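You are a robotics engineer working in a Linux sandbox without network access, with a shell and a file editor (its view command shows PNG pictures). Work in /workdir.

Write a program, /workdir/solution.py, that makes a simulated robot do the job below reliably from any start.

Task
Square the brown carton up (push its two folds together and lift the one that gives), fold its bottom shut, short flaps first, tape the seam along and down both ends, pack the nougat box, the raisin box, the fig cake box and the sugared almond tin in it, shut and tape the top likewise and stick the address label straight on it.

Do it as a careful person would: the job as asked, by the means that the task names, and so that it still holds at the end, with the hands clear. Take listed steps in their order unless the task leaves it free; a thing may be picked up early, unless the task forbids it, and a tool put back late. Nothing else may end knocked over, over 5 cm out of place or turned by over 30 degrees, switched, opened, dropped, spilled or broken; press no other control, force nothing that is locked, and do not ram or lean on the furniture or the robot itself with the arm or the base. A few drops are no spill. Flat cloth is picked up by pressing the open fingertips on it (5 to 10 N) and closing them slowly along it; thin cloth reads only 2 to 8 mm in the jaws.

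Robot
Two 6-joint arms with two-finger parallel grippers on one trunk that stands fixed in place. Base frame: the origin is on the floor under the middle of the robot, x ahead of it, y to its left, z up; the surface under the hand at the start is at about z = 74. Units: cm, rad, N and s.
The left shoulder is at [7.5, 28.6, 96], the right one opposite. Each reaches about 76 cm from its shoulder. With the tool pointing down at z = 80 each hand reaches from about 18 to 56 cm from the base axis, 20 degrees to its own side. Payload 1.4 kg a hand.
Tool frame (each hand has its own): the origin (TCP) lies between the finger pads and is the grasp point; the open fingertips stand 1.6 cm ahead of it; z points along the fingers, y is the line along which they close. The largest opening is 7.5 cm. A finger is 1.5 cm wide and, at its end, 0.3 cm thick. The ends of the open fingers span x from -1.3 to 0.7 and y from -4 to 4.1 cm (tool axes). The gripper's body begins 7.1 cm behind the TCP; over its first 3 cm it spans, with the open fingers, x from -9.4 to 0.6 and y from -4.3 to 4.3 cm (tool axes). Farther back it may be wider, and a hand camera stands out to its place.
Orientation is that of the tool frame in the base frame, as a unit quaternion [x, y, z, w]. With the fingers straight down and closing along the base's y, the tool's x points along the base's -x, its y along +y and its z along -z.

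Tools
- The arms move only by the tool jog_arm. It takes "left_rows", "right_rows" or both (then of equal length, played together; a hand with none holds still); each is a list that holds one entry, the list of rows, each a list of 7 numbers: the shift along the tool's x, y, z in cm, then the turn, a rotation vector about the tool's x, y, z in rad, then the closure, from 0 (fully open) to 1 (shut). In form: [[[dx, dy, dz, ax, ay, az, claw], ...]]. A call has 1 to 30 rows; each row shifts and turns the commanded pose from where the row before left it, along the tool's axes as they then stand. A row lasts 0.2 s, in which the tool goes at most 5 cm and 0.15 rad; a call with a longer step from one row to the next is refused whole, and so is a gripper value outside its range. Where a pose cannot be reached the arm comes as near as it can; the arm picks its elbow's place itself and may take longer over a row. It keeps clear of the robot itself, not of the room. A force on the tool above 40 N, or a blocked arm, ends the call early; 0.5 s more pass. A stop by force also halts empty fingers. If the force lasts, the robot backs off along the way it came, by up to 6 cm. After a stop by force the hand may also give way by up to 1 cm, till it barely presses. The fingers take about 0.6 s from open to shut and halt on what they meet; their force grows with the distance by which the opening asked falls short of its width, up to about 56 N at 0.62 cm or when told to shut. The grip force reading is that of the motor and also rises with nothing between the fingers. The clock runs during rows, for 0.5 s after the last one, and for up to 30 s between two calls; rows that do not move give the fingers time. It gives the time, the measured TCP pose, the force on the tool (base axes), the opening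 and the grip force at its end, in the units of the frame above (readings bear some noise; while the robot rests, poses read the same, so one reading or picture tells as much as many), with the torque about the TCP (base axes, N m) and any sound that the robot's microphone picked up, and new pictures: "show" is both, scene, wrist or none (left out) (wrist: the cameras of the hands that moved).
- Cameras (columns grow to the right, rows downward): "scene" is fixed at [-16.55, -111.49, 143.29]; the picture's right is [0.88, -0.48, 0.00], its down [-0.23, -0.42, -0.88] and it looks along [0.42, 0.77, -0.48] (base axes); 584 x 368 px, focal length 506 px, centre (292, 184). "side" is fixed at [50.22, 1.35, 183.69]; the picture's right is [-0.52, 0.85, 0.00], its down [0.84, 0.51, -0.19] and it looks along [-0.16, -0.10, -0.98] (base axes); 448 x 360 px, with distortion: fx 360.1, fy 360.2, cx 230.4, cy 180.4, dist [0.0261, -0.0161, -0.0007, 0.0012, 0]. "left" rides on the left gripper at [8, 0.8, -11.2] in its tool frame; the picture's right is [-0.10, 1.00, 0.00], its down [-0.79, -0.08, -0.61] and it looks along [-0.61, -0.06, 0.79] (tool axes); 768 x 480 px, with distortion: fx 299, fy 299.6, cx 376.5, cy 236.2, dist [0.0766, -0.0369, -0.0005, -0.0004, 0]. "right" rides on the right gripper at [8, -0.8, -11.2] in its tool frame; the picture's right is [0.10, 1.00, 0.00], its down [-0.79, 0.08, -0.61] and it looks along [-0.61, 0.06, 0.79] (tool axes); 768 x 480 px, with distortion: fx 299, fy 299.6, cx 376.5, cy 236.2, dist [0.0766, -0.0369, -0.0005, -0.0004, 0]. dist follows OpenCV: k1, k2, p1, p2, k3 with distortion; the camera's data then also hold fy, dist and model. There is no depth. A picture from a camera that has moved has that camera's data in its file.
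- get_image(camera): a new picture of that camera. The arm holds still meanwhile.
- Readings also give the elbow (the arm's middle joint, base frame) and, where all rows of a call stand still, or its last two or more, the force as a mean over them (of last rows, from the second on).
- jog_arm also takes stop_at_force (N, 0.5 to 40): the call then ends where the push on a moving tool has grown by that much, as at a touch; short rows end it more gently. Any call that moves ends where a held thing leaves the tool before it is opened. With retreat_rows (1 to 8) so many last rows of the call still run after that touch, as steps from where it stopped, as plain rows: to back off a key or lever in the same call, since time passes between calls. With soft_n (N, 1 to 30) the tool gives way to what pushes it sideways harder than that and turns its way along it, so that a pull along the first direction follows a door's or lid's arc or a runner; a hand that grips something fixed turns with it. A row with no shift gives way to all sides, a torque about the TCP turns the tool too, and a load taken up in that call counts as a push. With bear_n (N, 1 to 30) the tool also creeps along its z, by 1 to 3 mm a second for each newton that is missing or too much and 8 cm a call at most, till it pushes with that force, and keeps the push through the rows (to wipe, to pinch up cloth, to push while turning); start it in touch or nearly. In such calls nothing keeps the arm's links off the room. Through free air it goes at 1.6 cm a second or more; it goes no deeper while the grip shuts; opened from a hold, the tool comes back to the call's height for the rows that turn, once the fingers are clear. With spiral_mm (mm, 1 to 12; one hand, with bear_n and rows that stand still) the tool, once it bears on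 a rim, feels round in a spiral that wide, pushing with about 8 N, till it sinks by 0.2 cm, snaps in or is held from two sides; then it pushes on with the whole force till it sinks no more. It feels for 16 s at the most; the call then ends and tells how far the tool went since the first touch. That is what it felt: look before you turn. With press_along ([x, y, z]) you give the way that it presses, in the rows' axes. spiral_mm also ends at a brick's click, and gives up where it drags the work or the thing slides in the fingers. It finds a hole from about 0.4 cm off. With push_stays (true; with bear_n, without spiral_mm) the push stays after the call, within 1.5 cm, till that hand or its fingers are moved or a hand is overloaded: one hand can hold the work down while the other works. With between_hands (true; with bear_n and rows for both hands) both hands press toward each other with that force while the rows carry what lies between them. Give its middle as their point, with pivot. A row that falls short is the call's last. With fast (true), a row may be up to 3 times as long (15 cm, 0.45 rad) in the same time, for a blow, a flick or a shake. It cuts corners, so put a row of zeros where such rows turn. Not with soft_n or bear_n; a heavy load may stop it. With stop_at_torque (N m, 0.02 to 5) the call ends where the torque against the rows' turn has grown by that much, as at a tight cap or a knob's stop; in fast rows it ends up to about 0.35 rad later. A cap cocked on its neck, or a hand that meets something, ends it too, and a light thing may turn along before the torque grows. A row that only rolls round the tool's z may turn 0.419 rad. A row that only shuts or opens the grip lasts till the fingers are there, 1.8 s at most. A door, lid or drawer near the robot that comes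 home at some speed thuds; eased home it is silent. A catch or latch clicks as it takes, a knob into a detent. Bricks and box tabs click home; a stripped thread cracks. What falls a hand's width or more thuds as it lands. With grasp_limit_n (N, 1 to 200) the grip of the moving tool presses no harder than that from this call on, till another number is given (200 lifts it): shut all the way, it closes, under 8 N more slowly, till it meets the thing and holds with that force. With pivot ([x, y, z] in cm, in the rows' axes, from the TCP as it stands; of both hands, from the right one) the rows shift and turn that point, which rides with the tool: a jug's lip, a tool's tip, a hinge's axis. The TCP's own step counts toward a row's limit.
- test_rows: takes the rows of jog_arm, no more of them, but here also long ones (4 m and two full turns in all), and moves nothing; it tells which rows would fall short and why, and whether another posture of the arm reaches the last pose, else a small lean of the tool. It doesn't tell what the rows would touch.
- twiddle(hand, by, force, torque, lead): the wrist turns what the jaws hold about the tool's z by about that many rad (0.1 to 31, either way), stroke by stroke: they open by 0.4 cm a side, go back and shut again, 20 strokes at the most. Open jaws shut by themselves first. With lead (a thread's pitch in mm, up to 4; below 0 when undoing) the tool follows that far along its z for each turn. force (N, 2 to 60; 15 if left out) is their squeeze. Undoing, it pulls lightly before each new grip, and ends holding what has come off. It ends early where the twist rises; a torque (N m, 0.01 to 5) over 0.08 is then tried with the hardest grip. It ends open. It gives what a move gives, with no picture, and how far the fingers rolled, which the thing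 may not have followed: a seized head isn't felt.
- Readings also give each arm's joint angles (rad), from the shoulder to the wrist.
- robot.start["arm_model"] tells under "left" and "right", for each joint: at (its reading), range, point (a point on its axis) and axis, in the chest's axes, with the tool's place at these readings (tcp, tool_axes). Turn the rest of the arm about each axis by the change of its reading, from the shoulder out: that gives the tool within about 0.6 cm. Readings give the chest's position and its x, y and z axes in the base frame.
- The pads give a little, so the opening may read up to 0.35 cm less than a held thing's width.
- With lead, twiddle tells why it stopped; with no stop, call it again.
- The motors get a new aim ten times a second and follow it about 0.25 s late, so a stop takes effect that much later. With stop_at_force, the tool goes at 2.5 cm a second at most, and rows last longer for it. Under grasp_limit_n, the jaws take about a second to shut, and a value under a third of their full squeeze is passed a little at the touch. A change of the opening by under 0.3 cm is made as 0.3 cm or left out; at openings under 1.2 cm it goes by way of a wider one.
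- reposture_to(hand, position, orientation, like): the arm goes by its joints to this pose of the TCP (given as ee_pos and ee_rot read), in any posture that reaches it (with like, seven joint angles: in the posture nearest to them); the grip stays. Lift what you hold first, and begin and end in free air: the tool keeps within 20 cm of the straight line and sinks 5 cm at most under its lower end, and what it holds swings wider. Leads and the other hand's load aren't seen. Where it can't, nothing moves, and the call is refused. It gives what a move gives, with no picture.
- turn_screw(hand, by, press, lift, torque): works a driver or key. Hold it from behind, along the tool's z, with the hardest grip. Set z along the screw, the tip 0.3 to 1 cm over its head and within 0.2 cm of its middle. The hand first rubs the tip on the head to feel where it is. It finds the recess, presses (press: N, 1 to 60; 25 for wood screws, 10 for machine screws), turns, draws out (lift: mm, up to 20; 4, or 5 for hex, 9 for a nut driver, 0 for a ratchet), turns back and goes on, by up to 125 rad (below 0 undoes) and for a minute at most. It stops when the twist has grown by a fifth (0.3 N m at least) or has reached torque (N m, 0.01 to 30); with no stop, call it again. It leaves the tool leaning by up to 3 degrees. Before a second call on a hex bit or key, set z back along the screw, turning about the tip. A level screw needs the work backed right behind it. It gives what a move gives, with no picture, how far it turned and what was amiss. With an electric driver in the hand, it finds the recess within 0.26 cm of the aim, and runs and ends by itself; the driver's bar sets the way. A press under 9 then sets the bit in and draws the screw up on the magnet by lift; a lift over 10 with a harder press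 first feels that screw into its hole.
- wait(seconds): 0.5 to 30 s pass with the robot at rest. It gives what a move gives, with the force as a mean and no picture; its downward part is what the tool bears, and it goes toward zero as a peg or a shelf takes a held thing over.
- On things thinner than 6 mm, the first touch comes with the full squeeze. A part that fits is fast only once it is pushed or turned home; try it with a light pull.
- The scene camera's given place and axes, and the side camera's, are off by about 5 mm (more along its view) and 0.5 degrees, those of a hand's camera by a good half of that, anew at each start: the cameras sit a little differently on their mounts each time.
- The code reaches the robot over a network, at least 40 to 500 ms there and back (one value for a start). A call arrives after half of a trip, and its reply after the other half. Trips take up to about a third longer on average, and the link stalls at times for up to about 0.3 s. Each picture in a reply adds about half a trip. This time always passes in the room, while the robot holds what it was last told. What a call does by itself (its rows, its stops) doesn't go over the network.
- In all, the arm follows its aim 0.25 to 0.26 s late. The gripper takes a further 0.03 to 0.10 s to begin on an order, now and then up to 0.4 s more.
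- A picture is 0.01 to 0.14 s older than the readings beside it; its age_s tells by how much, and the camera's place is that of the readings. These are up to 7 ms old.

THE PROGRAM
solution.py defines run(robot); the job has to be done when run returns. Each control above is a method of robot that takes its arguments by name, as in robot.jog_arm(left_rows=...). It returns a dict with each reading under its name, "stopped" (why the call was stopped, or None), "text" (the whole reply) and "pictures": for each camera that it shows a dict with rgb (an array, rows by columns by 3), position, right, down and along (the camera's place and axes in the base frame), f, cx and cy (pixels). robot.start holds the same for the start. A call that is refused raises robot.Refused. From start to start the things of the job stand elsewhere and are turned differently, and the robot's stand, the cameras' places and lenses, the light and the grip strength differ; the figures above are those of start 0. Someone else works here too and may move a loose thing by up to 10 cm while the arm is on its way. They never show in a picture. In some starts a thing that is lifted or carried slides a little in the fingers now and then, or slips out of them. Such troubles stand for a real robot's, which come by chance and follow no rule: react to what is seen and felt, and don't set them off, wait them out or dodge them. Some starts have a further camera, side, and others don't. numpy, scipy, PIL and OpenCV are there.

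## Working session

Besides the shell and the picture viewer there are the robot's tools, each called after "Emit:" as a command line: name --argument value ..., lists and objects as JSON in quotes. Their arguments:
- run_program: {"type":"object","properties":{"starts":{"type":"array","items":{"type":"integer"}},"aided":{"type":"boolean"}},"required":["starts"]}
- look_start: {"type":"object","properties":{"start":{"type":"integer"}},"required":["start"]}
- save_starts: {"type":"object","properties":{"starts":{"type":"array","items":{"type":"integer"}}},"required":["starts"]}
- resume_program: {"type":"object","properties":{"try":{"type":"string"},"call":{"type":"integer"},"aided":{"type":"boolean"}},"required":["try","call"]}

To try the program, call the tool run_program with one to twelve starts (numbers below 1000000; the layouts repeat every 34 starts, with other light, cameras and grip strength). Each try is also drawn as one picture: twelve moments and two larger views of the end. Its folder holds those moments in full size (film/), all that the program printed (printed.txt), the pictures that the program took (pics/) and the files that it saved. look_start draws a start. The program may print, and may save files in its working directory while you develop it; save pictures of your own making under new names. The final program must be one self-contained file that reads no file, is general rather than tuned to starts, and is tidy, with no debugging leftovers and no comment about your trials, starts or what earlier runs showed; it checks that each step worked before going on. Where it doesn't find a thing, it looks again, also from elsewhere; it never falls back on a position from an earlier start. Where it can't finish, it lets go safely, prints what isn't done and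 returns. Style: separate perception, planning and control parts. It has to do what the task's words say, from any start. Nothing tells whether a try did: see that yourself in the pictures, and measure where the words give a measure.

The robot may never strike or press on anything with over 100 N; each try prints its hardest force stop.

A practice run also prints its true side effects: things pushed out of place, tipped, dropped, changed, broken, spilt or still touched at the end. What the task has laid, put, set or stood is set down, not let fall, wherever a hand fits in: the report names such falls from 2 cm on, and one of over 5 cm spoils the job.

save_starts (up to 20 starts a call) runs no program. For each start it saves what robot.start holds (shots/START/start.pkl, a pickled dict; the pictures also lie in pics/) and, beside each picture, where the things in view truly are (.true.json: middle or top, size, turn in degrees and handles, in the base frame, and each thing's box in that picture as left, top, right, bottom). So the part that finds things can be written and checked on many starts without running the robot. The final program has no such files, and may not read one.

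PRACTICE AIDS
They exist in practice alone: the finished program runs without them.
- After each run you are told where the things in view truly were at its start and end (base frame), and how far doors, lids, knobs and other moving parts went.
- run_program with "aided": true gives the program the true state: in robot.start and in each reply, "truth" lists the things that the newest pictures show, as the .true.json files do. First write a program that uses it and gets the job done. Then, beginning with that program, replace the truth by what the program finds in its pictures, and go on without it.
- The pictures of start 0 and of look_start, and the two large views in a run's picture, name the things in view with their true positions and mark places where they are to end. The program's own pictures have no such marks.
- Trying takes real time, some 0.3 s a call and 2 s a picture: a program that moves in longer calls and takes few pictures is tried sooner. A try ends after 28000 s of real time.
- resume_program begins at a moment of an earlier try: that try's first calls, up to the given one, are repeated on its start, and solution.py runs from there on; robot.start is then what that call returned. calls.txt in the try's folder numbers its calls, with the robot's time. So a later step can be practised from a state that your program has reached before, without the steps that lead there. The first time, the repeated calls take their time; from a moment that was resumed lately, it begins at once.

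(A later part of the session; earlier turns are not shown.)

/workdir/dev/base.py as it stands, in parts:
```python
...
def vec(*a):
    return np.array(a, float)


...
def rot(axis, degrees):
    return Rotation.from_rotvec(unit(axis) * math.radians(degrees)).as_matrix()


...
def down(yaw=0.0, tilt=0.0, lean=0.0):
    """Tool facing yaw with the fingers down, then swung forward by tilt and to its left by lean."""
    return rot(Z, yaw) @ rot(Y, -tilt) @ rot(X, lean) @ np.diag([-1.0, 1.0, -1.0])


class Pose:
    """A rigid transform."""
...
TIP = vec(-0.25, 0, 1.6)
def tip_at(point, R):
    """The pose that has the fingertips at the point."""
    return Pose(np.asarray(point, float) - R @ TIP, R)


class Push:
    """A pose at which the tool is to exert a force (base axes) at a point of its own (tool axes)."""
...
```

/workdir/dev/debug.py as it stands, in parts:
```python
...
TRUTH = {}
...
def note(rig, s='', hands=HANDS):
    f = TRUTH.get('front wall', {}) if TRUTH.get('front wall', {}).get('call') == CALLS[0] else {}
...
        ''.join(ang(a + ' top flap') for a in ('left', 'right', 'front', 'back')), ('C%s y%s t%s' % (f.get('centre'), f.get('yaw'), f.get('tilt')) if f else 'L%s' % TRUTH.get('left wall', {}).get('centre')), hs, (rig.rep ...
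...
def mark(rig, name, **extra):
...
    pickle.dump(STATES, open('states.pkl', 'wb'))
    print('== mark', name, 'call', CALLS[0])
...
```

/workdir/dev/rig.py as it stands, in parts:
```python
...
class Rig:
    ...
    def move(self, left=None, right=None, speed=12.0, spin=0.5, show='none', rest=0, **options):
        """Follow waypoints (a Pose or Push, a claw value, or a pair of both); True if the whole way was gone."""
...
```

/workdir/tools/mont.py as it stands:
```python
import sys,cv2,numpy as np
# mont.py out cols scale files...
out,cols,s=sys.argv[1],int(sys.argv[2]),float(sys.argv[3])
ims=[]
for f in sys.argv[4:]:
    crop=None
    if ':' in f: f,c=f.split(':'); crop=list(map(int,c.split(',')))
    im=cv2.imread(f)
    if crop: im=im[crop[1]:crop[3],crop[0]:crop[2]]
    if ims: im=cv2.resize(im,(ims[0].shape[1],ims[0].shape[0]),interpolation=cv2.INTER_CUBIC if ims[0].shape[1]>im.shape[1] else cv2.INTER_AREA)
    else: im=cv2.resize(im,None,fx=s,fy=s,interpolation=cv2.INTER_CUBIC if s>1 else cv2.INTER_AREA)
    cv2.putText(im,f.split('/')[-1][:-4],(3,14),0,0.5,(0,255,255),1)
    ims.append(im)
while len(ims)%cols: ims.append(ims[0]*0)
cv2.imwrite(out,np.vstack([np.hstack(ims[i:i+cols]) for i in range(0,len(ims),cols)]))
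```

```bash
cd /workdir; cat dev/base.py; cat dev/rig.py; cat dev/debug.py; cat dev/exp.py; cat tools/mk.py
```

```text
import math
import re

import cv2
import numpy as np
from scipy import ndimage, optimize
from scipy.spatial.transform import Rotation

X, Y, Z = np.eye(3)
TABLE = 74.0
HANDS = ('left', 'right')


def vec(*a):
    return np.array(a, float)


def unit(v):
    v = np.asarray(v, float)
    return v / np.linalg.norm(v)


def rot(axis, degrees):
    return Rotation.from_rotvec(unit(axis) * math.radians(degrees)).as_matrix()


def rotvec(R):
    return Rotation.from_matrix(R).as_rotvec()


def from_rotvec(v):
    return Rotation.from_rotvec(v).as_matrix()


def wrap(degrees, period=360.0):
    return (degrees + period / 2) % period - period / 2


def heading(v):
    return math.degrees(math.atan2(v[1], v[0]))


def aim(z, x_hint):
    """Orientation with the given z axis and its x axis as near to the hint as can be."""
    z = unit(z)
    x = unit(np.asarray(x_hint, float) - z * (np.asarray(x_hint, float) @ z))
    return np.column_stack([x, np.cross(z, x), z])


def down(yaw=0.0, tilt=0.0, lean=0.0):
    """Tool facing yaw with the fingers down, then swung forward by tilt and to its left by lean."""
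    return rot(Z, yaw) @ rot(Y, -tilt) @ rot(X, lean) @ np.diag([-1.0, 1.0, -1.0])


class Pose:
    """A rigid transform."""

    def __init__(self, p=(0, 0, 0), R=None):
        self.p = np.array(p, float)
        self.R = np.eye(3) if R is None else np.array(R, float)

    def __matmul__(self, other):
        if isinstance(other, Pose):
            return Pose(self.R @ other.p + self.p, self.R @ other.R)
        return np.asarray(other, float) @ self.R.T + self.p

    def inv(self):
        return Pose(-self.R.T @ self.p, self.R.T)

    def shifted(self, d):
        return Pose(self.p + d, self.R)

    def ahead(self, distance):
        return self.shifted(self.R[:, 2] * distance)

    def turned(self, axis, degrees, about=None):
        about = self.p if about is None else np.asarray(about, float)
        R = rot(axis, degrees)
        return Pose(R @ (self.p - about) + about, R @ self.R)

    def toward(self, other, t):
        return Pose(self.p + (other.p - self.p) * t, self.R @ from_rotvec(rotvec(self.R.T @ other.R) * t))

    def gap(self, other):
        """Distance (cm) and angle (rad) to another pose."""
        return np.linalg.norm(other.p - self.p), np.linalg.norm(rotvec(self.R.T @ other.R))


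class Camera:
    """A picture with the pinhole model and pose of the camera that took it."""

    def __init__(self, picture):
        self.rgb = picture.get('rgb')
        u, _, vt = np.linalg.svd(np.column_stack([picture['right'], picture['down'], picture['along']]))
        self.pose = Pose(picture['position'], u @ vt)
        self.f = vec(picture['f'], picture.get('fy', picture['f']))
        self.c = vec(picture['cx'], picture['cy'])
        self.dist = np.array(picture.get('dist', np.zeros(5)), float)

    def rays(self, uv):
        K = np.array([[self.f[0], 0, self.c[0]], [0, self.f[1], self.c[1]], [0, 0, 1]])
        n = cv2.undistortPoints(np.array(uv, float).reshape(-1, 1, 2), K, self.dist).reshape(-1, 2)
        return np.c_[n, np.ones(len(n))] @ self.pose.R.T

    def on_level(self, uv, z):
        r = self.rays(uv)
        return self.pose.p + r * ((z - self.pose.p[2]) / r[:, 2])[:, None]

    def project(self, points, pose=None):
        """Pixels of the points; those behind the camera or far off its axis get -1000."""
        pose = pose or self.pose
        c = (np.asarray(points, float).reshape(-1, 3) - pose.p) @ pose.R
        n = c[:, :2] / np.maximum(c[:, 2:], 1e-6)
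        r2 = (n ** 2).sum(1)
        bad = (c[:, 2] < 1.0) | (r2 > 2.4)
        r2[bad], n[bad] = 0, 0
        k1, k2, p1, p2, k3 = self.dist
        x, y = n.T
        gain = 1 + r2 * (k1 + r2 * (k2 + r2 * k3))
        uv = np.c_[x * gain + 2 * p1 * x * y + p2 * (r2 + 2 * x * x),
                   y * gain + p1 * (r2 + 2 * y * y) + 2 * p2 * x * y] * self.f + self.c
        uv[bad] = -1000
        return uv


# ---- arm kinematics
ARM_BASE = {'left': vec(6, 30, 96), 'right': vec(6, -30, 96)}
UPPER_ARM, FOREARM, FOREARM_BEND = 26.4, math.hypot(24.5, 6.0), math.atan2(6.0, 24.5)
JOINT_LOW = vec(-2.58, -1.53, 0.04, -1.53, -1.53, -2.05)
JOINT_HIGH = vec(2.58, 2.05, 3.05, 1.53, 1.53, 2.05)
TOOL_DOWN = np.diag([-1.0, 1.0, -1.0])


def solve_arm(hand, pose):
    """Joint angles (yaw, three pitches, side swing, roll), their least margin to a limit, and the joints' places."""
    base = ARM_BASE[hand]
    wrist = pose @ vec(-4.4, 0, -16.63)
    yaw = math.atan2(wrist[1] - base[1], wrist[0] - base[0])
    c, s = math.cos(yaw), math.sin(yaw)
    M = np.array([[c, s, 0], [-s, c, 0], [0, 0, 1]]) @ pose.R @ TOOL_DOWN
    pitch, swing, roll = math.atan2(M[0, 2], M[2, 2]), -math.asin(np.clip(M[1, 2], -1, 1)), math.atan2(M[1, 0], M[1, 1])
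    out = vec(c, s, 0)
    shoulder = base + 2 * out
    joint4 = wrist + 7.4 * (out * math.sin(pitch) + Z * math.cos(pitch))
    r, h = (joint4 - shoulder) @ out, joint4[2] - shoulder[2]
    span = math.hypot(r, h)
    cos_bend = (span ** 2 - UPPER_ARM ** 2 - FOREARM ** 2) / (2 * UPPER_ARM * FOREARM)
    bend = math.acos(np.clip(cos_bend, -1, 1))
    lean = math.atan2(r, h) - math.atan2(FOREARM * math.sin(bend), UPPER_ARM + FOREARM * math.cos(bend))
    elbow_angle = bend + FOREARM_BEND
    q = vec(yaw, lean, elbow_angle, (pitch - lean - elbow_angle + 2 * math.pi) % (2 * math.pi) - math.pi, swing, roll)
    margin = min((q - JOINT_LOW).min(), (JOINT_HIGH - q).min(), (UPPER_ARM + FOREARM - 0.3 - span) / 10)
    elbow = shoulder + UPPER_ARM * (out * math.sin(lean) + Z * math.cos(lean))
    return q, margin, np.array([shoulder, elbow, joint4, wrist])


def joint_axes(hand, q):
    """Axes of the six joints, a point on each, and the tool's pose."""
    R = rot(Z, math.degrees(q[0]))
    side, out = R[:, 1], R[:, 0]
    shoulder = ARM_BASE[hand] + 2 * out
    elbow = shoulder + UPPER_ARM * (out * math.sin(q[1]) + Z * math.cos(q[1]))
    a = q[1] + q[2] - FOREARM_BEND
    joint4 = elbow + FOREARM * (out * math.sin(a) + Z * math.cos(a))
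    R = R @ from_rotvec(Y * (q[1] + q[2] + q[3] - math.pi))
    wrist, swing_axis = joint4 - 7.4 * R[:, 2], R[:, 0]
    R = R @ from_rotvec(X * q[4]) @ from_rotvec(Z * q[5])
    tool = Pose(wrist, R @ TOOL_DOWN) @ Pose((4.4, 0, 16.63))
    return (np.array([Z, side, side, side, swing_axis, R[:, 2]]),
            np.array([ARM_BASE[hand], shoulder, elbow, joint4, wrist, wrist]), tool)


JOINT_STIFFNESS = vec(80, 80, 80, 10, 10, 10) * 100
TIP = vec(-0.25, 0, 1.6)


def tip_at(point, R):
    """The pose that has the fingertips at the point."""
    return Pose(np.asarray(point, float) - R @ TIP, R)


class Push:
    """A pose at which the tool is to exert a force (base axes) at a point of its own (tool axes)."""

    def __init__(self, pose, force=(0, 0, 0), point=TIP):
        self.pose, self.force, self.point = pose, np.array(force, float), np.array(point, float)

    def torques(self, hand):
        axes, origins, _ = joint_axes(hand, solve_arm(hand, self.pose)[0])
        return np.cross(axes, self.pose @ self.point - origins) @ self.force


class Arm:
    """One arm's wanted state, and the command that brings its soft, rubbing joints there."""

    def __init__(self, hand, pose, claw):
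        self.hand, self.claw = hand, claw
        self.goal = self.cmd = self.at = pose
        self.torque, self.drift, self.trim = np.zeros((3, 6))

    def plan(self, states):
        """Adds to each (pose, torque, claw) the command and the way in which each joint last moved."""
        last, drift, out = solve_arm(self.hand, self.goal)[0], self.drift, []
        for pose, torque, claw in states:
            q = solve_arm(self.hand, pose)[0]
            drift, last = np.clip(drift + (q - last) / 0.004, -1, 1), q
            reach = np.linalg.norm((pose.p - ARM_BASE[self.hand])[:2])
            friction = vec(0.004, 0.006 + 0.0002 * reach, 0.009, 0.007, 0.008, 0.006)
            offset = friction * drift + torque / JOINT_STIFFNESS + self.trim
            command = joint_axes(self.hand, q + offset)[2] @ joint_axes(self.hand, q)[2].inv() @ pose
            out.append((pose, torque, claw, command, drift))
        return out

    def forget(self):
        """The robot has set its command to where the tool is."""
        self.goal = self.cmd = self.at
        self.torque, self.drift, self.trim = np.zeros((3, 6))


class Rig:
    """Both arms and the cameras: turns waypoints into rows and keeps the newest readings."""

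    def __init__(self, robot):
        self.robot = robot
        self.cameras, self.arms, self.short = {}, {}, []
        self.take(robot.start)
        self.arms = {h: Arm(h, self.at[h], float(np.clip(1 - self.gap[h] / 7.5, 0, 1))) for h in HANDS}

    def take(self, reply):
        self.reply = reply
        if 'left_ee_pos' in reply:
            self.at = {h: Pose(reply[h + '_ee_pos'], Rotation.from_quat(reply[h + '_ee_rot']).as_matrix()) for h in HANDS}
            self.force = {h: np.array(reply[h + '_contact_force'], float) for h in HANDS}
            self.gap = {h: reply[h + '_finger_gap'] for h in HANDS}
            for h, arm in self.arms.items():
                arm.at = self.at[h]
        for name, picture in (reply.get('pictures') or {}).items():
            self.cameras[name] = Camera(picture)
        return reply

    def call(self, name, **args):
        return self.take(getattr(self.robot, name)(**args))

    def look(self, name):
        self.call('get_image', camera=name)
        return self.cameras[name]

    def goal(self, hand):
        return self.arms[hand].goal

    def move(self, left=None, right=None, speed=12.0, spin=0.5, show='none', rest=0, **options):
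        """Follow waypoints (a Pose or Push, a claw value, or a pair of both); True if the whole way was gone."""
        ways = {h: w if isinstance(w, list) else [w] for h, w in zip(HANDS, (left, right)) if w is not None}
        track = {h: [(self.arms[h].goal, self.arms[h].torque, self.arms[h].claw)] for h in ways}
        for i in range(max(len(w) for w in ways.values())):
            ends, n = {}, 1
            for h, way in ways.items():
                first = pose, torque, claw = track[h][-1]
                for part in (way[i] if isinstance(way[i], tuple) else (way[i],)) if i < len(way) else ():
                    if isinstance(part, (Pose, Push)):
                        pose, torque = (part, np.zeros(6)) if isinstance(part, Pose) else (part.pose, part.torques(h))
                    else:
                        claw = float(part)
                distance, angle = first[0].gap(pose)
                strain = abs((torque - first[1]) / JOINT_STIFFNESS).max()
                n = max(n, *(math.ceil(v - 1e-6) for v in (5 * distance / speed, 5 * angle / spin, strain / 0.02)))
                ends[h] = first, (pose, torque, claw)
            for h, (a, b) in ends.items():
                track[h] += [(a[0].toward(b[0], k / n), a[1] + (b[1] - a[1]) * k / n, b[2]) for k in range(1, n + 1)]
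        plans = {h: self.arms[h].plan(t[1:] + t[-1:] * rest) for h, t in track.items()}
        self.split_long_rows(plans)
        count = len(next(iter(plans.values())))
        size = math.ceil(count / math.ceil(count / 30))
        return all(self.play({h: p[i:i + size] for h, p in plans.items()}, show if i + size >= count else 'none', options)
                   for i in range(0, count, size))

    def split_long_rows(self, plans):
        i = 0
        while i < len(next(iter(plans.values()))):
            before = {h: p[i - 1][3] if i else self.arms[h].cmd for h, p in plans.items()}
            if any(d > 4.9 or a > 0.148 for d, a in (before[h].gap(p[i][3]) for h, p in plans.items())):
                for h, p in plans.items():
                    p.insert(i, (*p[i][:3], before[h].toward(p[i][3], 0.5), p[i][4]))
            else:
                i += 1

    def play(self, plans, show, options):
        rows = {}
        for h, plan in plans.items():
            commands = [self.arms[h].cmd] + [s[3] for s in plan]
            steps = [a.inv() @ b for a, b in zip(commands, commands[1:])]
            rows[h + '_rows'] = [[[*map(float, d.p), *map(float, rotvec(d.R)), s[2]] for d, s in zip(steps, plan)]]
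        reply = self.call('jog_arm', show=show, **rows, **options)
        stopped = reply['stopped'] or ''
        self.short = [h for h in plans if h + ' hand out of reach' in reply['text']]
        for h, plan in plans.items():
            arm = self.arms[h]
            arm.goal, arm.torque, arm.claw, arm.cmd, arm.drift = plan[-1]
            if stopped or h in self.short:
                arm.forget()
        return not stopped and not self.short

    def settle(self, *hands, show='none', within=0.15, tries=2):
        """In free air: trim the commands till the tools stand at their goals."""
        for _ in range(tries):
            off = [h for h in hands if np.linalg.norm(self.at[h].p - self.goal(h).p) > within]
            if not off:
                break
            for h in off:
                arm = self.arms[h]
                error = solve_arm(h, arm.goal)[0] - solve_arm(h, arm.at)[0]
                arm.trim = arm.trim + error
            self.move(show=show, rest=1, **{h: () for h in off})

import json, pickle, time, base64, zlib
np.set_printoptions(precision=2, suppress=True, linewidth=200)
LOG = []
TRUTH = {}
_take = Rig.take
_call = Rig.call
CALLS = [0]
def _dtake(self, reply):
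    for t in reply.get('truth') or []:
        TRUTH[t['name'].replace('brown carton ', '').replace('brown carton', 'front wall')] = dict(t, t=reply.get('time'), call=CALLS[0])
    return _take(self, reply)
def _dcall(self, name, **args):
    CALLS[0] += 1
    r = _call(self, name, **args)
    LOG.append(dict({k: v for k, v in r.items() if k != 'pictures'}, call=CALLS[0], name=name, args=args, cams={c: {k: v for k, v in p.items() if k != 'rgb'} for c, p in (r.get('pictures') or {}).items()}))
    for c, p in (r.get('pictures') or {}).items():
        cv2.imwrite('c%03d_%s.png' % (CALLS[0], c), p['rgb'][:, :, ::-1])
        json.dump({k: np.asarray(v).tolist() for k, v in p.items() if k != 'rgb'}, open('c%03d_%s.json' % (CALLS[0], c), 'w'))
    return r
Rig.take = _dtake
Rig.call = _dcall
def ang(n):
    t = TRUTH.get(n)
    return '  ? ' if t is None else ('%4.0f' % t['now'] + ('' if t['call'] == CALLS[0] else '~'))
def note(rig, s='', hands=HANDS):
    f = TRUTH.get('front wall', {}) if TRUTH.get('front wall', {}).get('call') == CALLS[0] else {}
    hs = ' '.join('%s%s e%s F%s' % (h[0], rig.at[h].p.round(1), (rig.at[h].p - rig.goal(h).p).round(1), rig.force[h].round(0)) for h in hands)
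    print('#%d %s W%s B%s T%s %s | %s %s' % (CALLS[0], s, ang('left wall'), ''.join(ang(a + ' bottom flap') for a in ('left', 'right', 'front', 'back')),
        ''.join(ang(a + ' top flap') for a in ('left', 'right', 'front', 'back')), ('C%s y%s t%s' % (f.get('centre'), f.get('yaw'), f.get('tilt')) if f else 'L%s' % TRUTH.get('left wall', {}).get('centre')), hs, (rig.reply.get('stopped') or '')[15:75] + ''.join(str(v)[:90] for k, v in rig.reply.items() if 'out of reach' in k)))
def dump():
    pickle.dump(LOG, open('log.pkl', 'wb'))
STATES = {}
def _flat(v):
    if isinstance(v, Pose): return ('POSE', v.p, v.R)
    if isinstance(v, dict): return {k: _flat(x) for k, x in v.items()}
    if isinstance(v, list): return [_flat(x) for x in v]
    return v
def _unflat(v):
    if isinstance(v, tuple) and len(v) == 3 and isinstance(v[0], str) and v[0] == 'POSE': return Pose(v[1], v[2])
    if isinstance(v, dict): return {k: _unflat(x) for k, x in v.items()}
    if isinstance(v, list): return [_unflat(x) for x in v]
    return v
def mark(rig, name, **extra):
    STATES[name] = dict(call=CALLS[0], arms={h: _flat(vars(rig.arms[h])) for h in HANDS}, truth=dict(TRUTH), **_flat(extra))
    pickle.dump(STATES, open('states.pkl', 'wb'))
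    print('== mark', name, 'call', CALLS[0])
def restore(rig):
    if not RESUME: return None
    s = pickle.loads(zlib.decompress(base64.b64decode(RESUME)))
    s = _unflat(s)
    for h in HANDS: vars(rig.arms[h]).update(s['arms'][h])
    CALLS[0] = s['call']
    for k, v in s['truth'].items(): TRUTH.setdefault(k, v)
    return s
def run(robot):
    rig = Rig(robot)
    try:
        experiment(rig, restore(rig))
    except Exception:
        import traceback; traceback.print_exc()
    dump()
def experiment(rig, s):
    hx, A, B = 39.9, 6.5, -15.5
    RL = down(-40, 20)
    RR = rot(Z, 10) @ rot(Y, -38) @ down(90)
    y = B - 3
    press = vec(hx + 6, -6, 74.7)
    rig.move(left=(tip_at(press + Z * 12, RL), 1), right=(tip_at((hx - 9, y, 86), RR), 1), speed=20); note(rig, 'up')
    rig.move(left=tip_at(press + Z * 1.5, RL), right=tip_at((hx - 9, y, 75.6), RR), rest=1); note(rig, 'pre')
    rig.move(left=tip_at(press, RL), right=tip_at((hx - 9, y, 73.6), RR), speed=2.5, rest=1); note(rig, 'touch')
    z0 = (rig.at['right'] @ TIP)[2] + 0.15; print('z0', z0)
    rig.move(left=Push(tip_at(press, RL), (0, 0, -16)), right=tip_at((hx - 9, y, z0), RR), rest=1); note(rig, 'press')
    mark(rig, 'press', z0=z0)
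    P = lambda dx, dz, f=(0, 0, 0): Push(tip_at((hx + dx, y, z0 + dz), RR), f)
    rig.move(right=P(-8, 0), speed=2.5, rest=1); note(rig, 'near', ['right'])
    rig.move(right=[P(-7.2, 0), P(-7.2, 0, (3, 0, 0))], speed=2.5, rest=1); note(rig, 'push', ['right'])
    for a, r in [(8, 7.3), (16, 7.3), (30, 7.2), (45, 7), (60, 6.5), (80, 6), (105, 6)]:
        c, sn = math.cos(math.radians(a)), math.sin(math.radians(a))
        f = vec(sn, 0, c) * 2.5 + vec(c, 0, -sn) * 3 * max(0, 1 - a / 70)
        rig.move(right=P(-r * c, r * sn - 0.3, f), speed=4, rest=1, show='scene'); note(rig, 'lift%d' % a, ['right'])
    rig.move(right=P(-7, 6), rest=1, show='scene'); note(rig, 'back', ['right'])
    mark(rig, 'lift', z0=z0)
#!/usr/bin/env python3
# mk.py exp.py [run mark] -> solution.py
import sys,pickle,base64,zlib,glob
src=''.join(open(f).read() for f in ['dev/base.py','dev/rig.py','dev/debug.py'])
res=''
if len(sys.argv)>2:
    d=glob.glob('runs/%03d_*'%int(sys.argv[2]))[0]
    s=pickle.load(open(d+'/states.pkl','rb'))[sys.argv[3]]
    res=base64.b64encode(zlib.compress(pickle.dumps(s))).decode(); print('resume',d,s['call'])
open('solution.py','w').write(src+'\nRESUME = %r\n'%res+open(sys.argv[1]).read())
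```

View /workdir/start0/pics/000_scene.png

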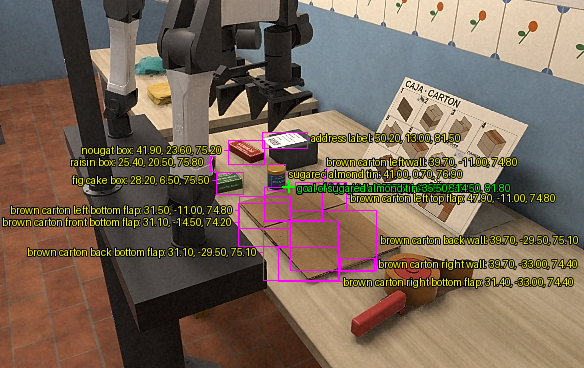

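```bash
cd /workdir; cat tools/v.py; cat tools/common.py; cat runs/021_start8/printed.txt | cut -c1-220; cat runs/015_start8/printed.txt | cut -c1-220
```

```text
#!/usr/bin/env python3
# v.py run cols scale spec...   spec: 12s (scene) 12l 12r 12d (side), optional :x0,y0,x1,y1 ; 'S','D','L','R' = all of that camera; fN = film frame
import sys,glob,os,subprocess
d=glob.glob('/workdir/runs/%03d_*'%int(sys.argv[1]))[0]
N={'s':'scene','l':'left','r':'right','d':'side'}; fs=[]
for a in sys.argv[4:]:
    a,_,c=a.partition(':'); c=':'+c if c else ''
    if a in 'SDLR': fs+=[f+c for f in sorted(glob.glob(d+'/c*_%s.png'%N[a.lower()]))]
    elif a[0]=='f': fs+=[f+c for f in sorted(glob.glob(d+'/film/%s*.png'%('%02d'%int(a[1:]) if a[1:] else '')))]
    else: fs.append(d+'/c%03d_%s.png'%(int(a[:-1]),N[a[-1]])+c)
if os.path.exists('/workdir/view/a.png'): os.remove('/workdir/view/a.png')
subprocess.run(['python3','/workdir/tools/mont.py','/workdir/view/a.png',sys.argv[2],sys.argv[3]]+fs)
import sys,json,glob,pickle
sys.path.insert(0,'/workdir/dev')
from base import *
np.set_printoptions(precision=2,suppress=True,linewidth=200)
def rundir(n): return glob.glob('/workdir/runs/%03d_*'%int(n))[0]
def loadcam(path):
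    p=json.load(open(path+'.json')); p['rgb']=cv2.imread(path+'.png')[:,:,::-1].copy(); return Camera(p)
def pic(run,n,cam): return loadcam('%s/c%03d_%s'%(rundir(run),n,cam))
def ortho(c,z,x0,x1,y0,y1,s=20,grid=True):
    xs=np.arange(x1,x0,-1/s); ys=np.arange(y1,y0,-1/s)
    G=np.stack([*np.meshgrid(xs,ys,indexing='ij'),np.full((len(xs),len(ys)),z)],-1)
    uv=c.project(G).reshape(len(xs),len(ys),2).astype(np.float32)
    im=cv2.remap(c.rgb[:,:,::-1],uv[...,0],uv[...,1],cv2.INTER_CUBIC)
    if grid:
        for x in range(int(np.ceil(x0/5)*5),int(x1)+1,5):
            r=int((x1-x)*s); cv2.line(im,(0,r),(im.shape[1],r),(0,255,0),1); cv2.putText(im,str(x),(0,r-2),0,.4,(255,0,0))
        for y in range(int(np.ceil(y0/5)*5),int(y1)+1,5):
            r=int((y1-y)*s); cv2.line(im,(r,0),(r,im.shape[0]),(0,255,0),1); cv2.putText(im,str(y),(r+2,10),0,.4,(255,0,0))
    return im
#1 up W   2 B   0  -0   0   0 T   0  ?    0  ?  C[44.7, -4.5, 74.2] y-90.0 t0 | l[45.2 -5.6 88. ] e[-0.1 -0.1 -0.2] F[-2.  3. -0.] r[ 29.8 -18.8  87.3] e[-0.2  0.1  0.1] F[1. 1. 1.] 
#2 pre W   2 B   0  -0   0   0 T   0  ?    0  ?  C[44.7, -4.5, 74.2] y-90.0 t0 | l[45.  -5.4 77.5] e[-0.3  0.1 -0.1] F[0. 0. 1.] r[ 29.9 -19.1  76.9] e[-0.1 -0.2  0.1] F[-0.  1.  1.] 
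#3 touch W   2 B   0  -0   0   0 T   0  ?    0  ?  C[44.7, -4.5, 74.2] y-90.0 t0 | l[45.  -5.5 77.2] e[-0.3  0.   1. ] F[-3.  1.  7.] r[ 29.8 -19.2  75.7] e[-0.2 -0.3  0.8] F[-14.   1.  19.] 
z0 74.56763052811121
#4 press W   2 B   0  -0   0   0 T   0  ?    0  ?  C[44.7, -4.5, 74.2] y-90.0 t0 | l[44.8 -5.4 76.7] e[-0.5  0.1  0.6] F[-0.  1. 21.] r[ 29.7 -19.4  75.8] e[-0.3 -0.5  0. ] F[-1. -0. -2.] 
== mark press call 4
#5 near W   2 B   0  -0   0   0 T   0  ?    0  ?  C[44.7, -4.5, 74.2] y-90.0 t0 | r[ 30.1 -19.4  75.8] e[-0.9 -0.5 -0. ] F[-10.   1.  12.] 
#6 push W   2 B   0  -0   0  -1 T   0  ?    0  ?  C[45.1, -4.4, 74.2] y-88.0 t0 | r[ 30.8 -19.1  76.2] e[0. 0. 0.] F[ 0. -0.  0.] 4 (right hand): the force on the tool passed its limit at 43
#7 lift8 W   2 B   0  -0   0  -1 T   0  ?    0  ?  C[45.8, -4.1, 74.2] y-87.0 t0 | r[ 33.3 -18.2  77.6] e[1.5 0.7 1. ] F[-0.  1. -1.] 
#8 lift16 W   2 B   0  -0   0  -1 T   0  ?    0  ?  C[45.8, -4.1, 74.2] y-87.0 t0 | r[ 33.5 -18.2  78.5] e[1.5 0.7 1. ] F[-1.  0. -1.] 
#9 lift30 W   2 B   0  -0   0  -1 T   0  ?    0  ?  C[45.8, -4.1, 74.2] y-87.0 t0 | r[ 34.1 -18.4  80. ] e[1.4 0.5 0.9] F[-0.  1. -0.] 
#10 lift45 W   2 B   0  -0   0  -1 T   0  ?    0  ?  C[45.8, -4.1, 74.2] y-87.0 t0 | r[ 35.3 -18.4  81.4] e[1.3 0.5 0.9] F[-1.  0. -1.] 
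#11 lift60 W   2 B   0  -0   0  -1 T   0  ?    0  ?  C[45.8, -4.1, 74.2] y-87.0 t0 | r[ 37.  -18.5  82.1] e[1.3 0.4 0.9] F[-1.  0.  0.] 
#12 lift80 W   2 B   0  -0   0  -1 T   0  ?    0  ?  C[45.8, -4.1, 74.2] y-87.0 t0 | r[ 39.  -18.7  81.9] e[1.1 0.2 0.5] F[-1.  0. -0.] 
#13 lift105 W   2 B   0  -0   0  -1 T   0  ?    0  ?  C[45.8, -4.1, 74.2] y-87.0 t0 | r[ 41.2 -18.8  81.3] e[0.6 0.1 0. ] F[-1. -1. -0.] 
#14 back W   2 B   0  -0   0  -1 T   0  ?    0  ?  C[45.8, -4.1, 74.2] y-87.0 t0 | r[ 31.8 -19.2  81.3] e[-0.2 -0.3 -0.6] F[ 1.  1. -1.] 
== mark lift call 14
#2 pre W   2 B   0  -0   0   0 T   0  ?    0  ?  C[44.7, -4.5, 74.2] y-90.0 t0 | l[41.6 -7.1 77.5] e[ 0.1 -0.2  1.1] F[0. 0. 1.] r[ 29.1 -18.   76.9] e[0.3 0.3 0.4] F[ 0. -1.  1.] 
#3 press W   2 B   0  -0   0   0 T   0  ?   -0  ?  C[44.7, -4.5, 74.2] y-90.0 t0 | l[41.3 -7.1 77. ] e[ 3.1 -3.5  5.9] F[ 1. -0. 17.] r[ 29.1 -18.   76.8] e[0.3 0.3 0.4] F[0. 1. 0.] 
[44.7, -1.0, 74.8]
== mark press call 3
#4 touch W   2 B   0  -0   0   0 T   0  ?   -0  ?  C[44.7, -4.5, 74.2] y-90.0 t0 | r[ 31.4 -18.6  75.7] e[-0.5 -0.4 -0. ] F[-2. -0.  1.] 
#5 push W   2 B   0  -0   0  -0 T   0  ?    0  ?  C[44.9, -4.4, 74.2] y-89.0 t0 | l[41.5 -7.1 77. ] e[ 3.2 -3.5  5.9] F[ 1.  0. 16.] r[ 31.9 -18.8  76. ] e[-3.4 -2.  -1.7] F[-4. -1. -1.] 
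[44.8, -0.9, 74.8]
#6 lift4 W   2 B   0  -0   0  -2 T   0  ?    0  ?  C[45.0, -4.4, 74.2] y-89.0 t0 | r[ 32.1 -18.8  76.2] e[-3.7 -2.1 -2.5] F[-6. -2. -1.] 
[44.9, -0.9, 74.8]
#7 lift8 W   2 B   0  -0   0  -5 T   0  ?    0  ?  C[45.0, -4.4, 74.2] y-88.0 t0 | r[ 32.3 -18.9  76.7] e[-3.6 -2.2 -2.6] F[-4. -3. -3.] 
[44.9, -0.9, 74.8]
#8 lift16 W   2 B   0  -0   0 -12 T   0  ?    0  ?  C[45.0, -4.4, 74.2] y-88.0 t0 | r[ 32.4 -18.9  77.6] e[-3.6 -2.1 -2.7] F[-4. -1. -5.] 
[44.9, -0.9, 74.8]
#9 lift25 W   2 B   0  -0   0 -18 T   0  ?    0  ?  C[45.1, -4.4, 74.2] y-88.0 t0 | r[ 32.8 -19.   78.6] e[-3.7 -2.1 -2.8] F[-2. -1. -5.] 
[45.0, -0.9, 74.8]
#10 lift40 W   2 B   0  -0   0  -3 T   0  ?    0  ?  C[45.3, -4.4, 74.2] y-87.0 t0 | r[ 36.9 -16.8  82.6] e[-0.6  0.1 -0.6] F[-1.  1. -0.] 
[45.1, -0.9, 74.8]
== mark lift call 10
#11 under W   2 B   0  -0   0  -3 T   0  ?    0  ?  C[45.3, -4.4, 74.2] y-87.0 t0 | r[ 37.  -17.   82.3] e[1.7 1.3 5.1] F[-1. -1. -0.] 
#12 in W   2 B   0  -0   0  -3 T   0  ?    0  ?  C[45.3, -4.4, 74.2] y-87.0 t0 | r[ 37.  -17.   82.3] e[-1.8  1.3  5.1] F[-0.  0.  1.] 
== mark in call 12
#13 out W   2 B   0  -0   0  -3 T   0  ?    0  ?  C[45.3, -4.4, 74.2] y-87.0 t0 | r[ 26.8 -16.8  81. ] e[-1.5  1.5  3.2] F[ 1.  1. -1.] 
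#14 wait W   2 B   0  -0   0  -3 T   0  ?    0  ?  C[45.3, -4.4, 74.2] y-87.0 t0 | r[ 26.8 -16.8  80.9] e[-1.5  1.4  3.2] F[ 1.  1. -1.] 
```

```bash
cd /workdir
cat > dev/exp.py <<'E'
def at_point(point, R, own):
    return Pose(np.asarray(point, float) - R @ own, R)
def cs(a): return math.cos(math.radians(a)), math.sin(math.radians(a))
def experiment(rig, s):
    hx, A, B = 39.9, 6.5, -15.5
    RL = down(-40, 20)
    RR = lambda t: rot(Y, -t) @ down(90)
    y = B - 3
    press = vec(hx + 6, -6, 75.0)
    rig.move(left=(tip_at(press + Z * 12, RL), 1), right=(tip_at((hx - 9, y, 86), RR(10)), 1), speed=20)
    rig.move(left=tip_at(press + Z * 1.5, RL), right=tip_at((hx - 9, y, 75.6), RR(10)), rest=1); note(rig, 'pre')
    rig.move(left=tip_at(press, RL), right=tip_at((hx - 9, y, 73.7), RR(10)), speed=2.5, rest=1); note(rig, 'touch')
    z0 = (rig.at['right'] @ TIP)[2]; print('z0', z0)
    rig.move(left=Push(tip_at(press, RL), (0, 0, -14)), right=tip_at((hx - 9, y, z0 + 0.5), RR(10)), rest=1); note(rig, 'press')
    mark(rig, 'press', z0=z0)
    hinge = vec(hx, y, z0 + 0.95)
    def P(a, t, deep, fa, fn, r=7.5):
        c, sn = cs(a)
        own = vec(-0.25, -0.3 - 0.28 * deep, 1.6 - deep)
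        return Push(at_point(hinge + r * vec(-c, 0, sn), RR(t), own), vec(sn, 0, c) * fn + vec(c, 0, -sn) * fa, own)
    rig.move(right=[P(0, 10, .45, 0, 0), P(0, 10, .45, 5, 0)], speed=2.5, rest=1); note(rig, 'push', ['right'])
    for a, t, deep, fa, fn in [(8, 12, .45, 5, 1.5), (20, 16, .45, 5, 3), (35, 22, .5, 4, 3), (50, 28, .7, 2, 3), (70, 30, 1.5, 0, 3)]:
        rig.move(right=P(a, t, deep, fa, fn), speed=4, rest=1, show='scene' if a > 30 else 'none'); note(rig, 'lift%d' % a, ['right'])
    rig.move(right=[P(90, 30, 0, 0, 3, 5.5), P(115, 25, 0, 0, 3, 5.5)], speed=5, rest=1, show='scene'); note(rig, 'over', ['right'])
    pin = vec(hx - 2, B - 6, z0 + 0.5)
    rig.move(right=tip_at(pin + Z * 2, RR(30)), rest=1, show='scene'); note(rig, 'back', ['right'])
    mark(rig, 'lift', z0=z0)
    rig.move(right=tip_at(pin, RR(30)), left=tip_at(press + Z * 1, RL), speed=2.5)
    RA = lambda lean, yaw=0: down(yaw, 12, -lean)
    xa = hx + 2
    rig.move(right=Push(tip_at(pin, RR(30)), (0, 0, -12)), left=[tip_at(press + Z * 3, RL), tip_at((xa, A + 2, 78), RA(20))], rest=1, show='scene'); note(rig, 'pin')
    rig.move(left=tip_at((xa, A + 2, 73.7), RA(20)), speed=2.5, rest=1); note(rig, 'touch')
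    z1 = (rig.at['left'] @ TIP)[2]; print('z1', z1)
    rig.move(left=tip_at((xa, A + 2, z1 + 0.45), RA(20)), rest=1, show='both'); note(rig, 'hover')
    mark(rig, 'pin', z0=z0, z1=z1)
    hingeB = vec(xa, B, z1 + 0.1)
    def Q(a, lean, yaw, deep, fa, fn, r=22.2):
        c, sn = cs(a)
        own = vec(-0.25, -0.3 - 0.28 * deep, 1.6 - deep)
        return Push(at_point(hingeB + r * vec(0, c, sn), RA(lean, yaw), own), vec(0, -sn, c) * fn - vec(0, c, sn) * fa, own)
    rig.move(left=[Q(2, 20, 0, .45, 0, 0), Q(2, 20, 0, .45, 4, 0)], speed=2.5, rest=1); note(rig, 'push')
    for a, lean, deep, fa, fn in [(6, 22, .45, 4, 1), (14, 26, .45, 4, 2), (28, 34, .45, 3, 2), (45, 40, .6, 2, 2)]:
        rig.move(left=Q(a, lean, 0, deep, fa, fn), speed=5, rest=1, show='scene'); note(rig, 'open%d' % a)
    mark(rig, 'open', z0=z0, z1=z1)
E
python3 tools/mk.py dev/exp.py
```

```text
(no output)
```

Emit:
run_program --starts '[8]' --aided true

```text
start 8: the program ran to its end; ended at 41 s after 21 calls; force stops 0; side effects: pc carton back bottom is still touched; picture: runs/022_start8/film.png
truly, at the start (base frame, cm): brown carton middle [44.7, -4.5, 74.2], turned -90.0 degrees; nougat box middle [39.6, 37.1, 75.2], turned -98.0 degrees; brown carton inside top [40.5, -4.5, 81.8], turned -90.0 degrees; raisin box middle [32.9, 23.4, 75.8], turned 22.0 degrees; fig cake box middle [29.1, 12.1, 75.5], turned 95.0 degrees; sugared almond tin middle [50.3, 34.2, 76.9], turned -42.0 degrees; address label middle [55.2, 23.0, 81.5], turned -90.0 degrees; brown carton front bottom flap middle [36.1, -4.5, 74.2], turned to 0.0 degrees (shut 90.0, open 0.0); brown carton left bottom flap middle [36.5, -1.0, 74.8], turned to 0.0 degrees (shut 90.0, open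 0.0); brown carton back bottom flap middle [36.1, -19.5, 75.1], turned to 0.0 degrees (shut 90.0, open 0.0); brown carton left wall middle [44.7, -1.0, 74.8], turned to 2.0 degrees (shut 90.0, open 0.0); brown carton right bottom flap middle [36.5, -23.0, 74.4], turned to -0.0 degrees (shut 90.0, open 0.0); label feeder middle [57.8, 23.0, 77.7], turned -90.0 degrees; brown carton back wall middle [44.7, -19.5, 75.1], turned to 178.0 degrees (shut 90.0, open 0.0); brown carton right wall middle [44.7, -23.0, 74.4], turned to 2.0 degrees (shut 90.0, open 0.0); brown carton left top flap middle [52.9, -1.0, 74.8], turned to 0.0 degrees (shut 90.0, open 0.0)
truly, at the end (base frame, cm): brown carton middle [45.0, -4.5, 74.6], turned -86.0 degrees; nougat box middle [39.6, 37.1, 75.2], turned -98.0 degrees; brown carton inside top [40.8, -5.0, 82.2], turned -86.0 degrees; raisin box middle [32.9, 23.4, 75.8], turned 22.0 degrees; fig cake box middle [29.1, 12.1, 75.5], turned 95.0 degrees; sugared almond tin middle [50.3, 34.2, 76.9], turned -42.0 degrees; address label middle [55.2, 23.0, 81.5], turned -90.0 degrees; brown carton right bottom flap middle [38.0, -23.5, 74.2], turned to 0.1 degrees (shut 90.0, open 0.0); brown carton back bottom flap middle [37.4, -20.0, 74.9], turned to 0.4 degrees (shut 90.0, open 0.0); brown carton right wall middle [46.3, -23.0, 74.2], turned to 2.0 degrees (shut 90.0, open 0.0); brown carton back wall middle [46.0, -19.5, 75.0], turned to 178.0 degrees (shut 90.0, open 0.0); brown carton left wall middle [44.8, -1.0, 75.3], turned to 2.0 degrees (shut 90.0, open 0.0); brown carton left bottom flap middle [36.5, -1.6, 75.3], turned to 0.0 degrees (shut 90.0, open 0.0); brown carton back top flap middle [54.6, -18.9, 75.0], turned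 to 0.0 degrees (shut 90.0, open 0.0); brown carton front bottom flap middle [36.4, -5.1, 74.6], turned to 0.0 degrees (shut 90.0, open 0.0); brown carton left top flap middle [53.0, -0.4, 75.4], turned to 0.0 degrees (shut 90.0, open 0.0)
truly, parts that move: brown carton front bottom flap turns from 90 (shut) to 0 (open) degrees: 0 at the start, 0 to 0 on the way, 0 at the end; brown carton left bottom flap turns from 90 (shut) to 0 (open) degrees: 0 at the start, 0 to 0 on the way, 0 at the end; brown carton back bottom flap turns from 90 (shut) to 0 (open) degrees: 0 at the start, -6 to 0.4 on the way, 0.4 at the end; brown carton left wall turns from 90 (shut) to 0 (open) degrees: 2 at the start, 2 to 2 on the way, 2 at the end; brown carton right bottom flap turns from 90 (shut) to 0 (open) degrees: -0 at the start, -0.1 to 0.1 on the way, 0.1 at the end; brown carton back wall turns from 90 (shut) to 0 (open) degrees: 178 at the start, 178 to 178 on the way, 178 at the end; brown carton right wall turns from 90 (shut) to 0 (open) degrees: 2 at the start, 2 to 2 on the way, 2 at the end; brown carton left top flap turns from 90 (shut) to 0 (open) degrees: 0 at the start, 0 to 0 on the way, 0 at the end
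.5, 74.2] y-89.0 t0 | r[ 32.1 -18.9  77. ] e[ 0.2 -0.2 -0.1] F[-2. -1. -3.] 
#7 lift20 W   2 B   0  -0   0   0 T   0  ?    0  ?  C[45.0, -4.6, 74.2] y-88.0 t0 | r[ 35.5 -17.6  80.3] e[3.4 1.1 1.8] F[ 1. -0. -0.] 
#8 lift35 W   2 B   0  -0   0   0 T   0  ?    0  ?  C[45.0, -4.6, 74.2] y-88.0 t0 | r[ 35.6 -17.8  81.6] e[2.7 1.  1.5] F[-0.  1. -0.] 
#9 lift50 W   2 B   0  -0   0   0 T   0  ?    0  ?  C[45.0, -4.6, 74.2] y-88.0 t0 | r[ 36.1 -18.1  82.4] e[1.9 0.6 1.2] F[1. 1. 1.] 
#10 lift70 W   2 B   0  -0   0   0 T   0  ?    0  ?  C[45.0, -4.6, 74.2] y-88.0 t0 | r[ 38.3 -18.3  83. ] e[1.7 0.4 1.2] F[-2. -0.  0.] 
#11 over W   2 B   0  -0   0   0 T   0  ?    0  ?  C[45.0, -4.6, 74.2] y-88.0 t0 | r[ 42.5 -18.4  81.8] e[1.2 0.3 0.5] F[-2. -1.  0.] 
#12 back W   2 B   0  -0   0   0 T   0  ?    0  ?  C[45.0, -4.6, 74.2] y-88.0 t0 | r[ 36.8 -22.   77.7] e[-0.3 -0.2 -0.2] F[0. 1. 0.] 
== mark lift call 12
#14 pin W   2 B   0  -0   0   0 T   0  ?    0~   0 C[45.0, -4.5, 74.6] y-86.0 t2 | l[41.2  9.1 79.1] e[-0.1  0.1 -0.3] F[ 1. -1.  0.] r[ 37.3 -21.9  76.4] e[ 0.2 -0.2  0.5] F[-2.  1. 19.] 
#15 touch W   2 B   0  -0   0   0 T   0  ?    0~   0 C[45.0, -4.5, 74.6] y-86.0 t2 | l[41.1  9.1 75.8] e[-0.2  0.   0.6] F[-1.  1.  6.] r[ 37.3 -21.9  76.4] e[ 0.2 -0.2  0.5] F[-1.  1. 17.] 
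z1 74.32494496019429
#16 hover W   2 B   0  -0   0   0 T   0  ?    0~   0 C[45.0, -4.5, 74.6] y-86.0 t2 | l[41.2  9.1 75.9] e[-0.2  0.1 -0.3] F[ 1. -0. -0.] r[ 37.3 -21.9  76.4] e[ 0.2 -0.2  0.5] F[-3.  1. 19.] 
== mark pin call 16
#17 push W   2 B   0  -0   0   0 T   0  ?    0   0~ C[45.0, -4.5, 74.6] y-86.0 t2 | l[41.4  6.2 76.4] e[-0.  -1.3  0.3] F[-1.  2.  1.] r[ 37.3 -21.9  76.4] e[ 0.2 -0.2  0.5] F[-2.  2. 18.] 
#18 open6 W   2 B   0   0   0   0 T   0  ?    0   0~ C[45.0, -4.5, 74.6] y-86.0 t2 | l[41.6  5.7 78.1] e[ 0.1 -1.7  0.6] F[ 1. -2. -1.] r[ 37.3 -21.9  76.4] e[ 0.2 -0.2  0.5] F[-3.  1. 18.] 
#19 open14 W   2 B   0   0   0   0 T   0  ?    0   0~ C[45.0, -4.5, 74.6] y-86.0 t2 | l[41.8  4.7 81.8] e[ 0.3 -2.2  1.2] F[ 1. -0. -0.] r[ 37.3 -22.   76.4] e[ 0.2 -0.2  0.5] F[-2.  2. 18.] 
#20 open28 W   2 B   0   0   0   0 T   0  ?    0~   0 C[45.0, -4.5, 74.6] y-86.0 t2 | l[41.6  3.6 86.3] e[ 0.1 -1.5  0.8] F[-1. -1. -0.] r[ 37.3 -22.   76.4] e[ 0.2 -0.2  0.5] F[-2.  1. 18.] 
#21 open45 W   2 B   0   0   0   0 T   0  ?    0~   0 C[45.0, -4.5, 74.6] y-86.0 t2 | l[41.4  0.2 91. ] e[-0.2 -1.   0.5] F[ 0.  0. -2.] r[ 37.3 -22.   76.4] e[ 0.2 -0.2  0.5] F[-2.  2. 18.] 
== mark open call 21
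```

```bash
cd /workdir; head -9 runs/022_start8/printed.txt | cut -c1-230
```

```text
#2 pre W   2 B   0  -0   0   0 T   0  ?    0  ?  C[44.7, -4.5, 74.2] y-90.0 t0 | l[45.  -5.5 77.8] e[-0.3  0.  -0.1] F[0. 0. 1.] r[ 30.6 -19.   77.3] e[-0.  -0.2  0.1] F[0. 1. 1.] 
#3 touch W   2 B   0  -0   0   0 T   0  ?    0  ?  C[44.7, -4.5, 74.2] y-90.0 t0 | l[45.  -5.5 77.2] e[-0.3 -0.   0.8] F[-1.  0.  4.] r[ 30.6 -19.   75.6] e[-0.1 -0.2  0.3] F[-2.  1.  6.] 
z0 74.0025109926036
#4 press W   2 B   0  -0   0   0 T   0  ?    0  ?  C[44.7, -4.5, 74.2] y-90.0 t0 | l[44.8 -5.4 76.8] e[-0.5  0.1  0.3] F[-2.  1. 18.] r[ 30.4 -19.2  75.9] e[-0.2 -0.4 -0.2] F[-0.  0. -0.] 
== mark press call 4
#5 push W   2 B   0  -0   0   0 T   0  ?    0  ?  C[44.7, -4.5, 74.2] y-90.0 t0 | r[ 31.8 -18.9  76. ] e[ 0.1 -0.2  0. ] F[-5. -1. -0.] 
#6 lift8 W   2 B   0  -0   0  -6 T   0  ?    0  ?  C[44.8, -4.5, 74.2] y-89.0 t0 | r[ 32.1 -18.9  77. ] e[ 0.2 -0.2 -0.1] F[-2. -1. -3.] 
#7 lift20 W   2 B   0  -0   0   0 T   0  ?    0  ?  C[45.0, -4.6, 74.2] y-88.0 t0 | r[ 35.5 -17.6  80.3] e[3.4 1.1 1.8] F[ 1. -0. -0.] 
#8 lift35 W   2 B   0  -0   0   0 T   0  ?    0  ?  C[45.0, -4.6, 74.2] y-88.0 t0 | r[ 35.6 -17.8  81.6] e[2.7 1.  1.5] F[-0.  1. -0.] 
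```

```bash
cd /workdir; cat > dev/exp.py <<'E'
def at_point(point, R, own):
    return Pose(np.asarray(point, float) - R @ own, R)
def cs(a): return math.cos(math.radians(a)), math.sin(math.radians(a))
def experiment(rig, s):
    hx, A, B = 39.9, 6.5, -15.5
    RL = down(-45, 24)
    RR = lambda t: rot(Y, -t) @ down(90)
    y = B - 2
    press = vec(hx + 7, -11, 75.0)
    rig.move(left=(tip_at(press + Z * 12, RL), 1), right=(tip_at((hx - 9, y, 86), RR(10)), 1), speed=20)
    rig.move(left=tip_at(press + Z * 1.5, RL), right=tip_at((hx - 9, y, 76.6), RR(10)), rest=1)
    rig.move(left=tip_at(press, RL), speed=2.5, rest=1)
    rig.move(left=Push(tip_at(press, RL), (0, 0, -18)), rest=1); note(rig, 'press')
    mark(rig, 'press')
    for name, g, tilts, push in [('closed', 0, (8, 14, 24, 30), 5), ('closed0', 0, (8, 8, 8, 8), 7), ('open', 4, (20, 26, 36, 42), 5), ('closed25', 0, (22, 26, 32, 36), 3)]:
        t = TRUTH['back bottom flap']; print(name, t['centre'], t.get('yaw'))
        ex = t['centre'][0] - 3.75
        face = lambda deep: vec(-0.25, g / 2 if g else -0.3 - 0.28 * deep, 1.6 - deep)
        def P(a, t, deep, fa, fn, r=7.5):
            c, sn = cs(a)
            return Push(at_point(vec(ex + 7.5, y, 74.87) + r * vec(-c, 0, sn), RR(t), face(deep)), vec(sn, 0, c) * fn + vec(c, 0, -sn) * fa, face(deep))
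        rig.move(right=(P(0, tilts[0], -1, 0, 0, 9), 1 - g / 7.5), rest=4)
        rig.move(right=[P(0, tilts[0], .4, 0, 0, 8.5), P(0, tilts[0], .4, 0, 0), P(0, tilts[0], .4, 2, 0)], speed=2.5, rest=1)
        def say(w):
            a = -TRUTH['back bottom flap']['now']; tip = rig.at['right'] @ face(0)
            print('  %s a%.1f tip %s rel %.2f F%s c%s %s' % (w, a, tip, 74.87 + 7.5 * cs(a)[1] - tip[2], rig.force['right'], TRUTH['back bottom flap']['centre'], rig.reply['stopped'] or ''))
        say('edge')
        rig.move(right=P(0, tilts[0], .9, 2, -4), speed=2.5, rest=1); say('down')
        rig.move(right=P(0, tilts[0], .8, push, 0), speed=2.5, rest=1); say('push')
        for a, tl, fn in zip((4, 9, 14), tilts[1:], (1, 2, 3)):
            rig.move(right=P(a, tl, .8, push, fn), speed=4, rest=1); say('lift%d' % a)
        rig.move(right=P(14, tl, .8, 0, 0, 9.5), speed=6, rest=1); say('off')
E
python3 tools/mk.py dev/exp.py
```

```text
(no output)
```

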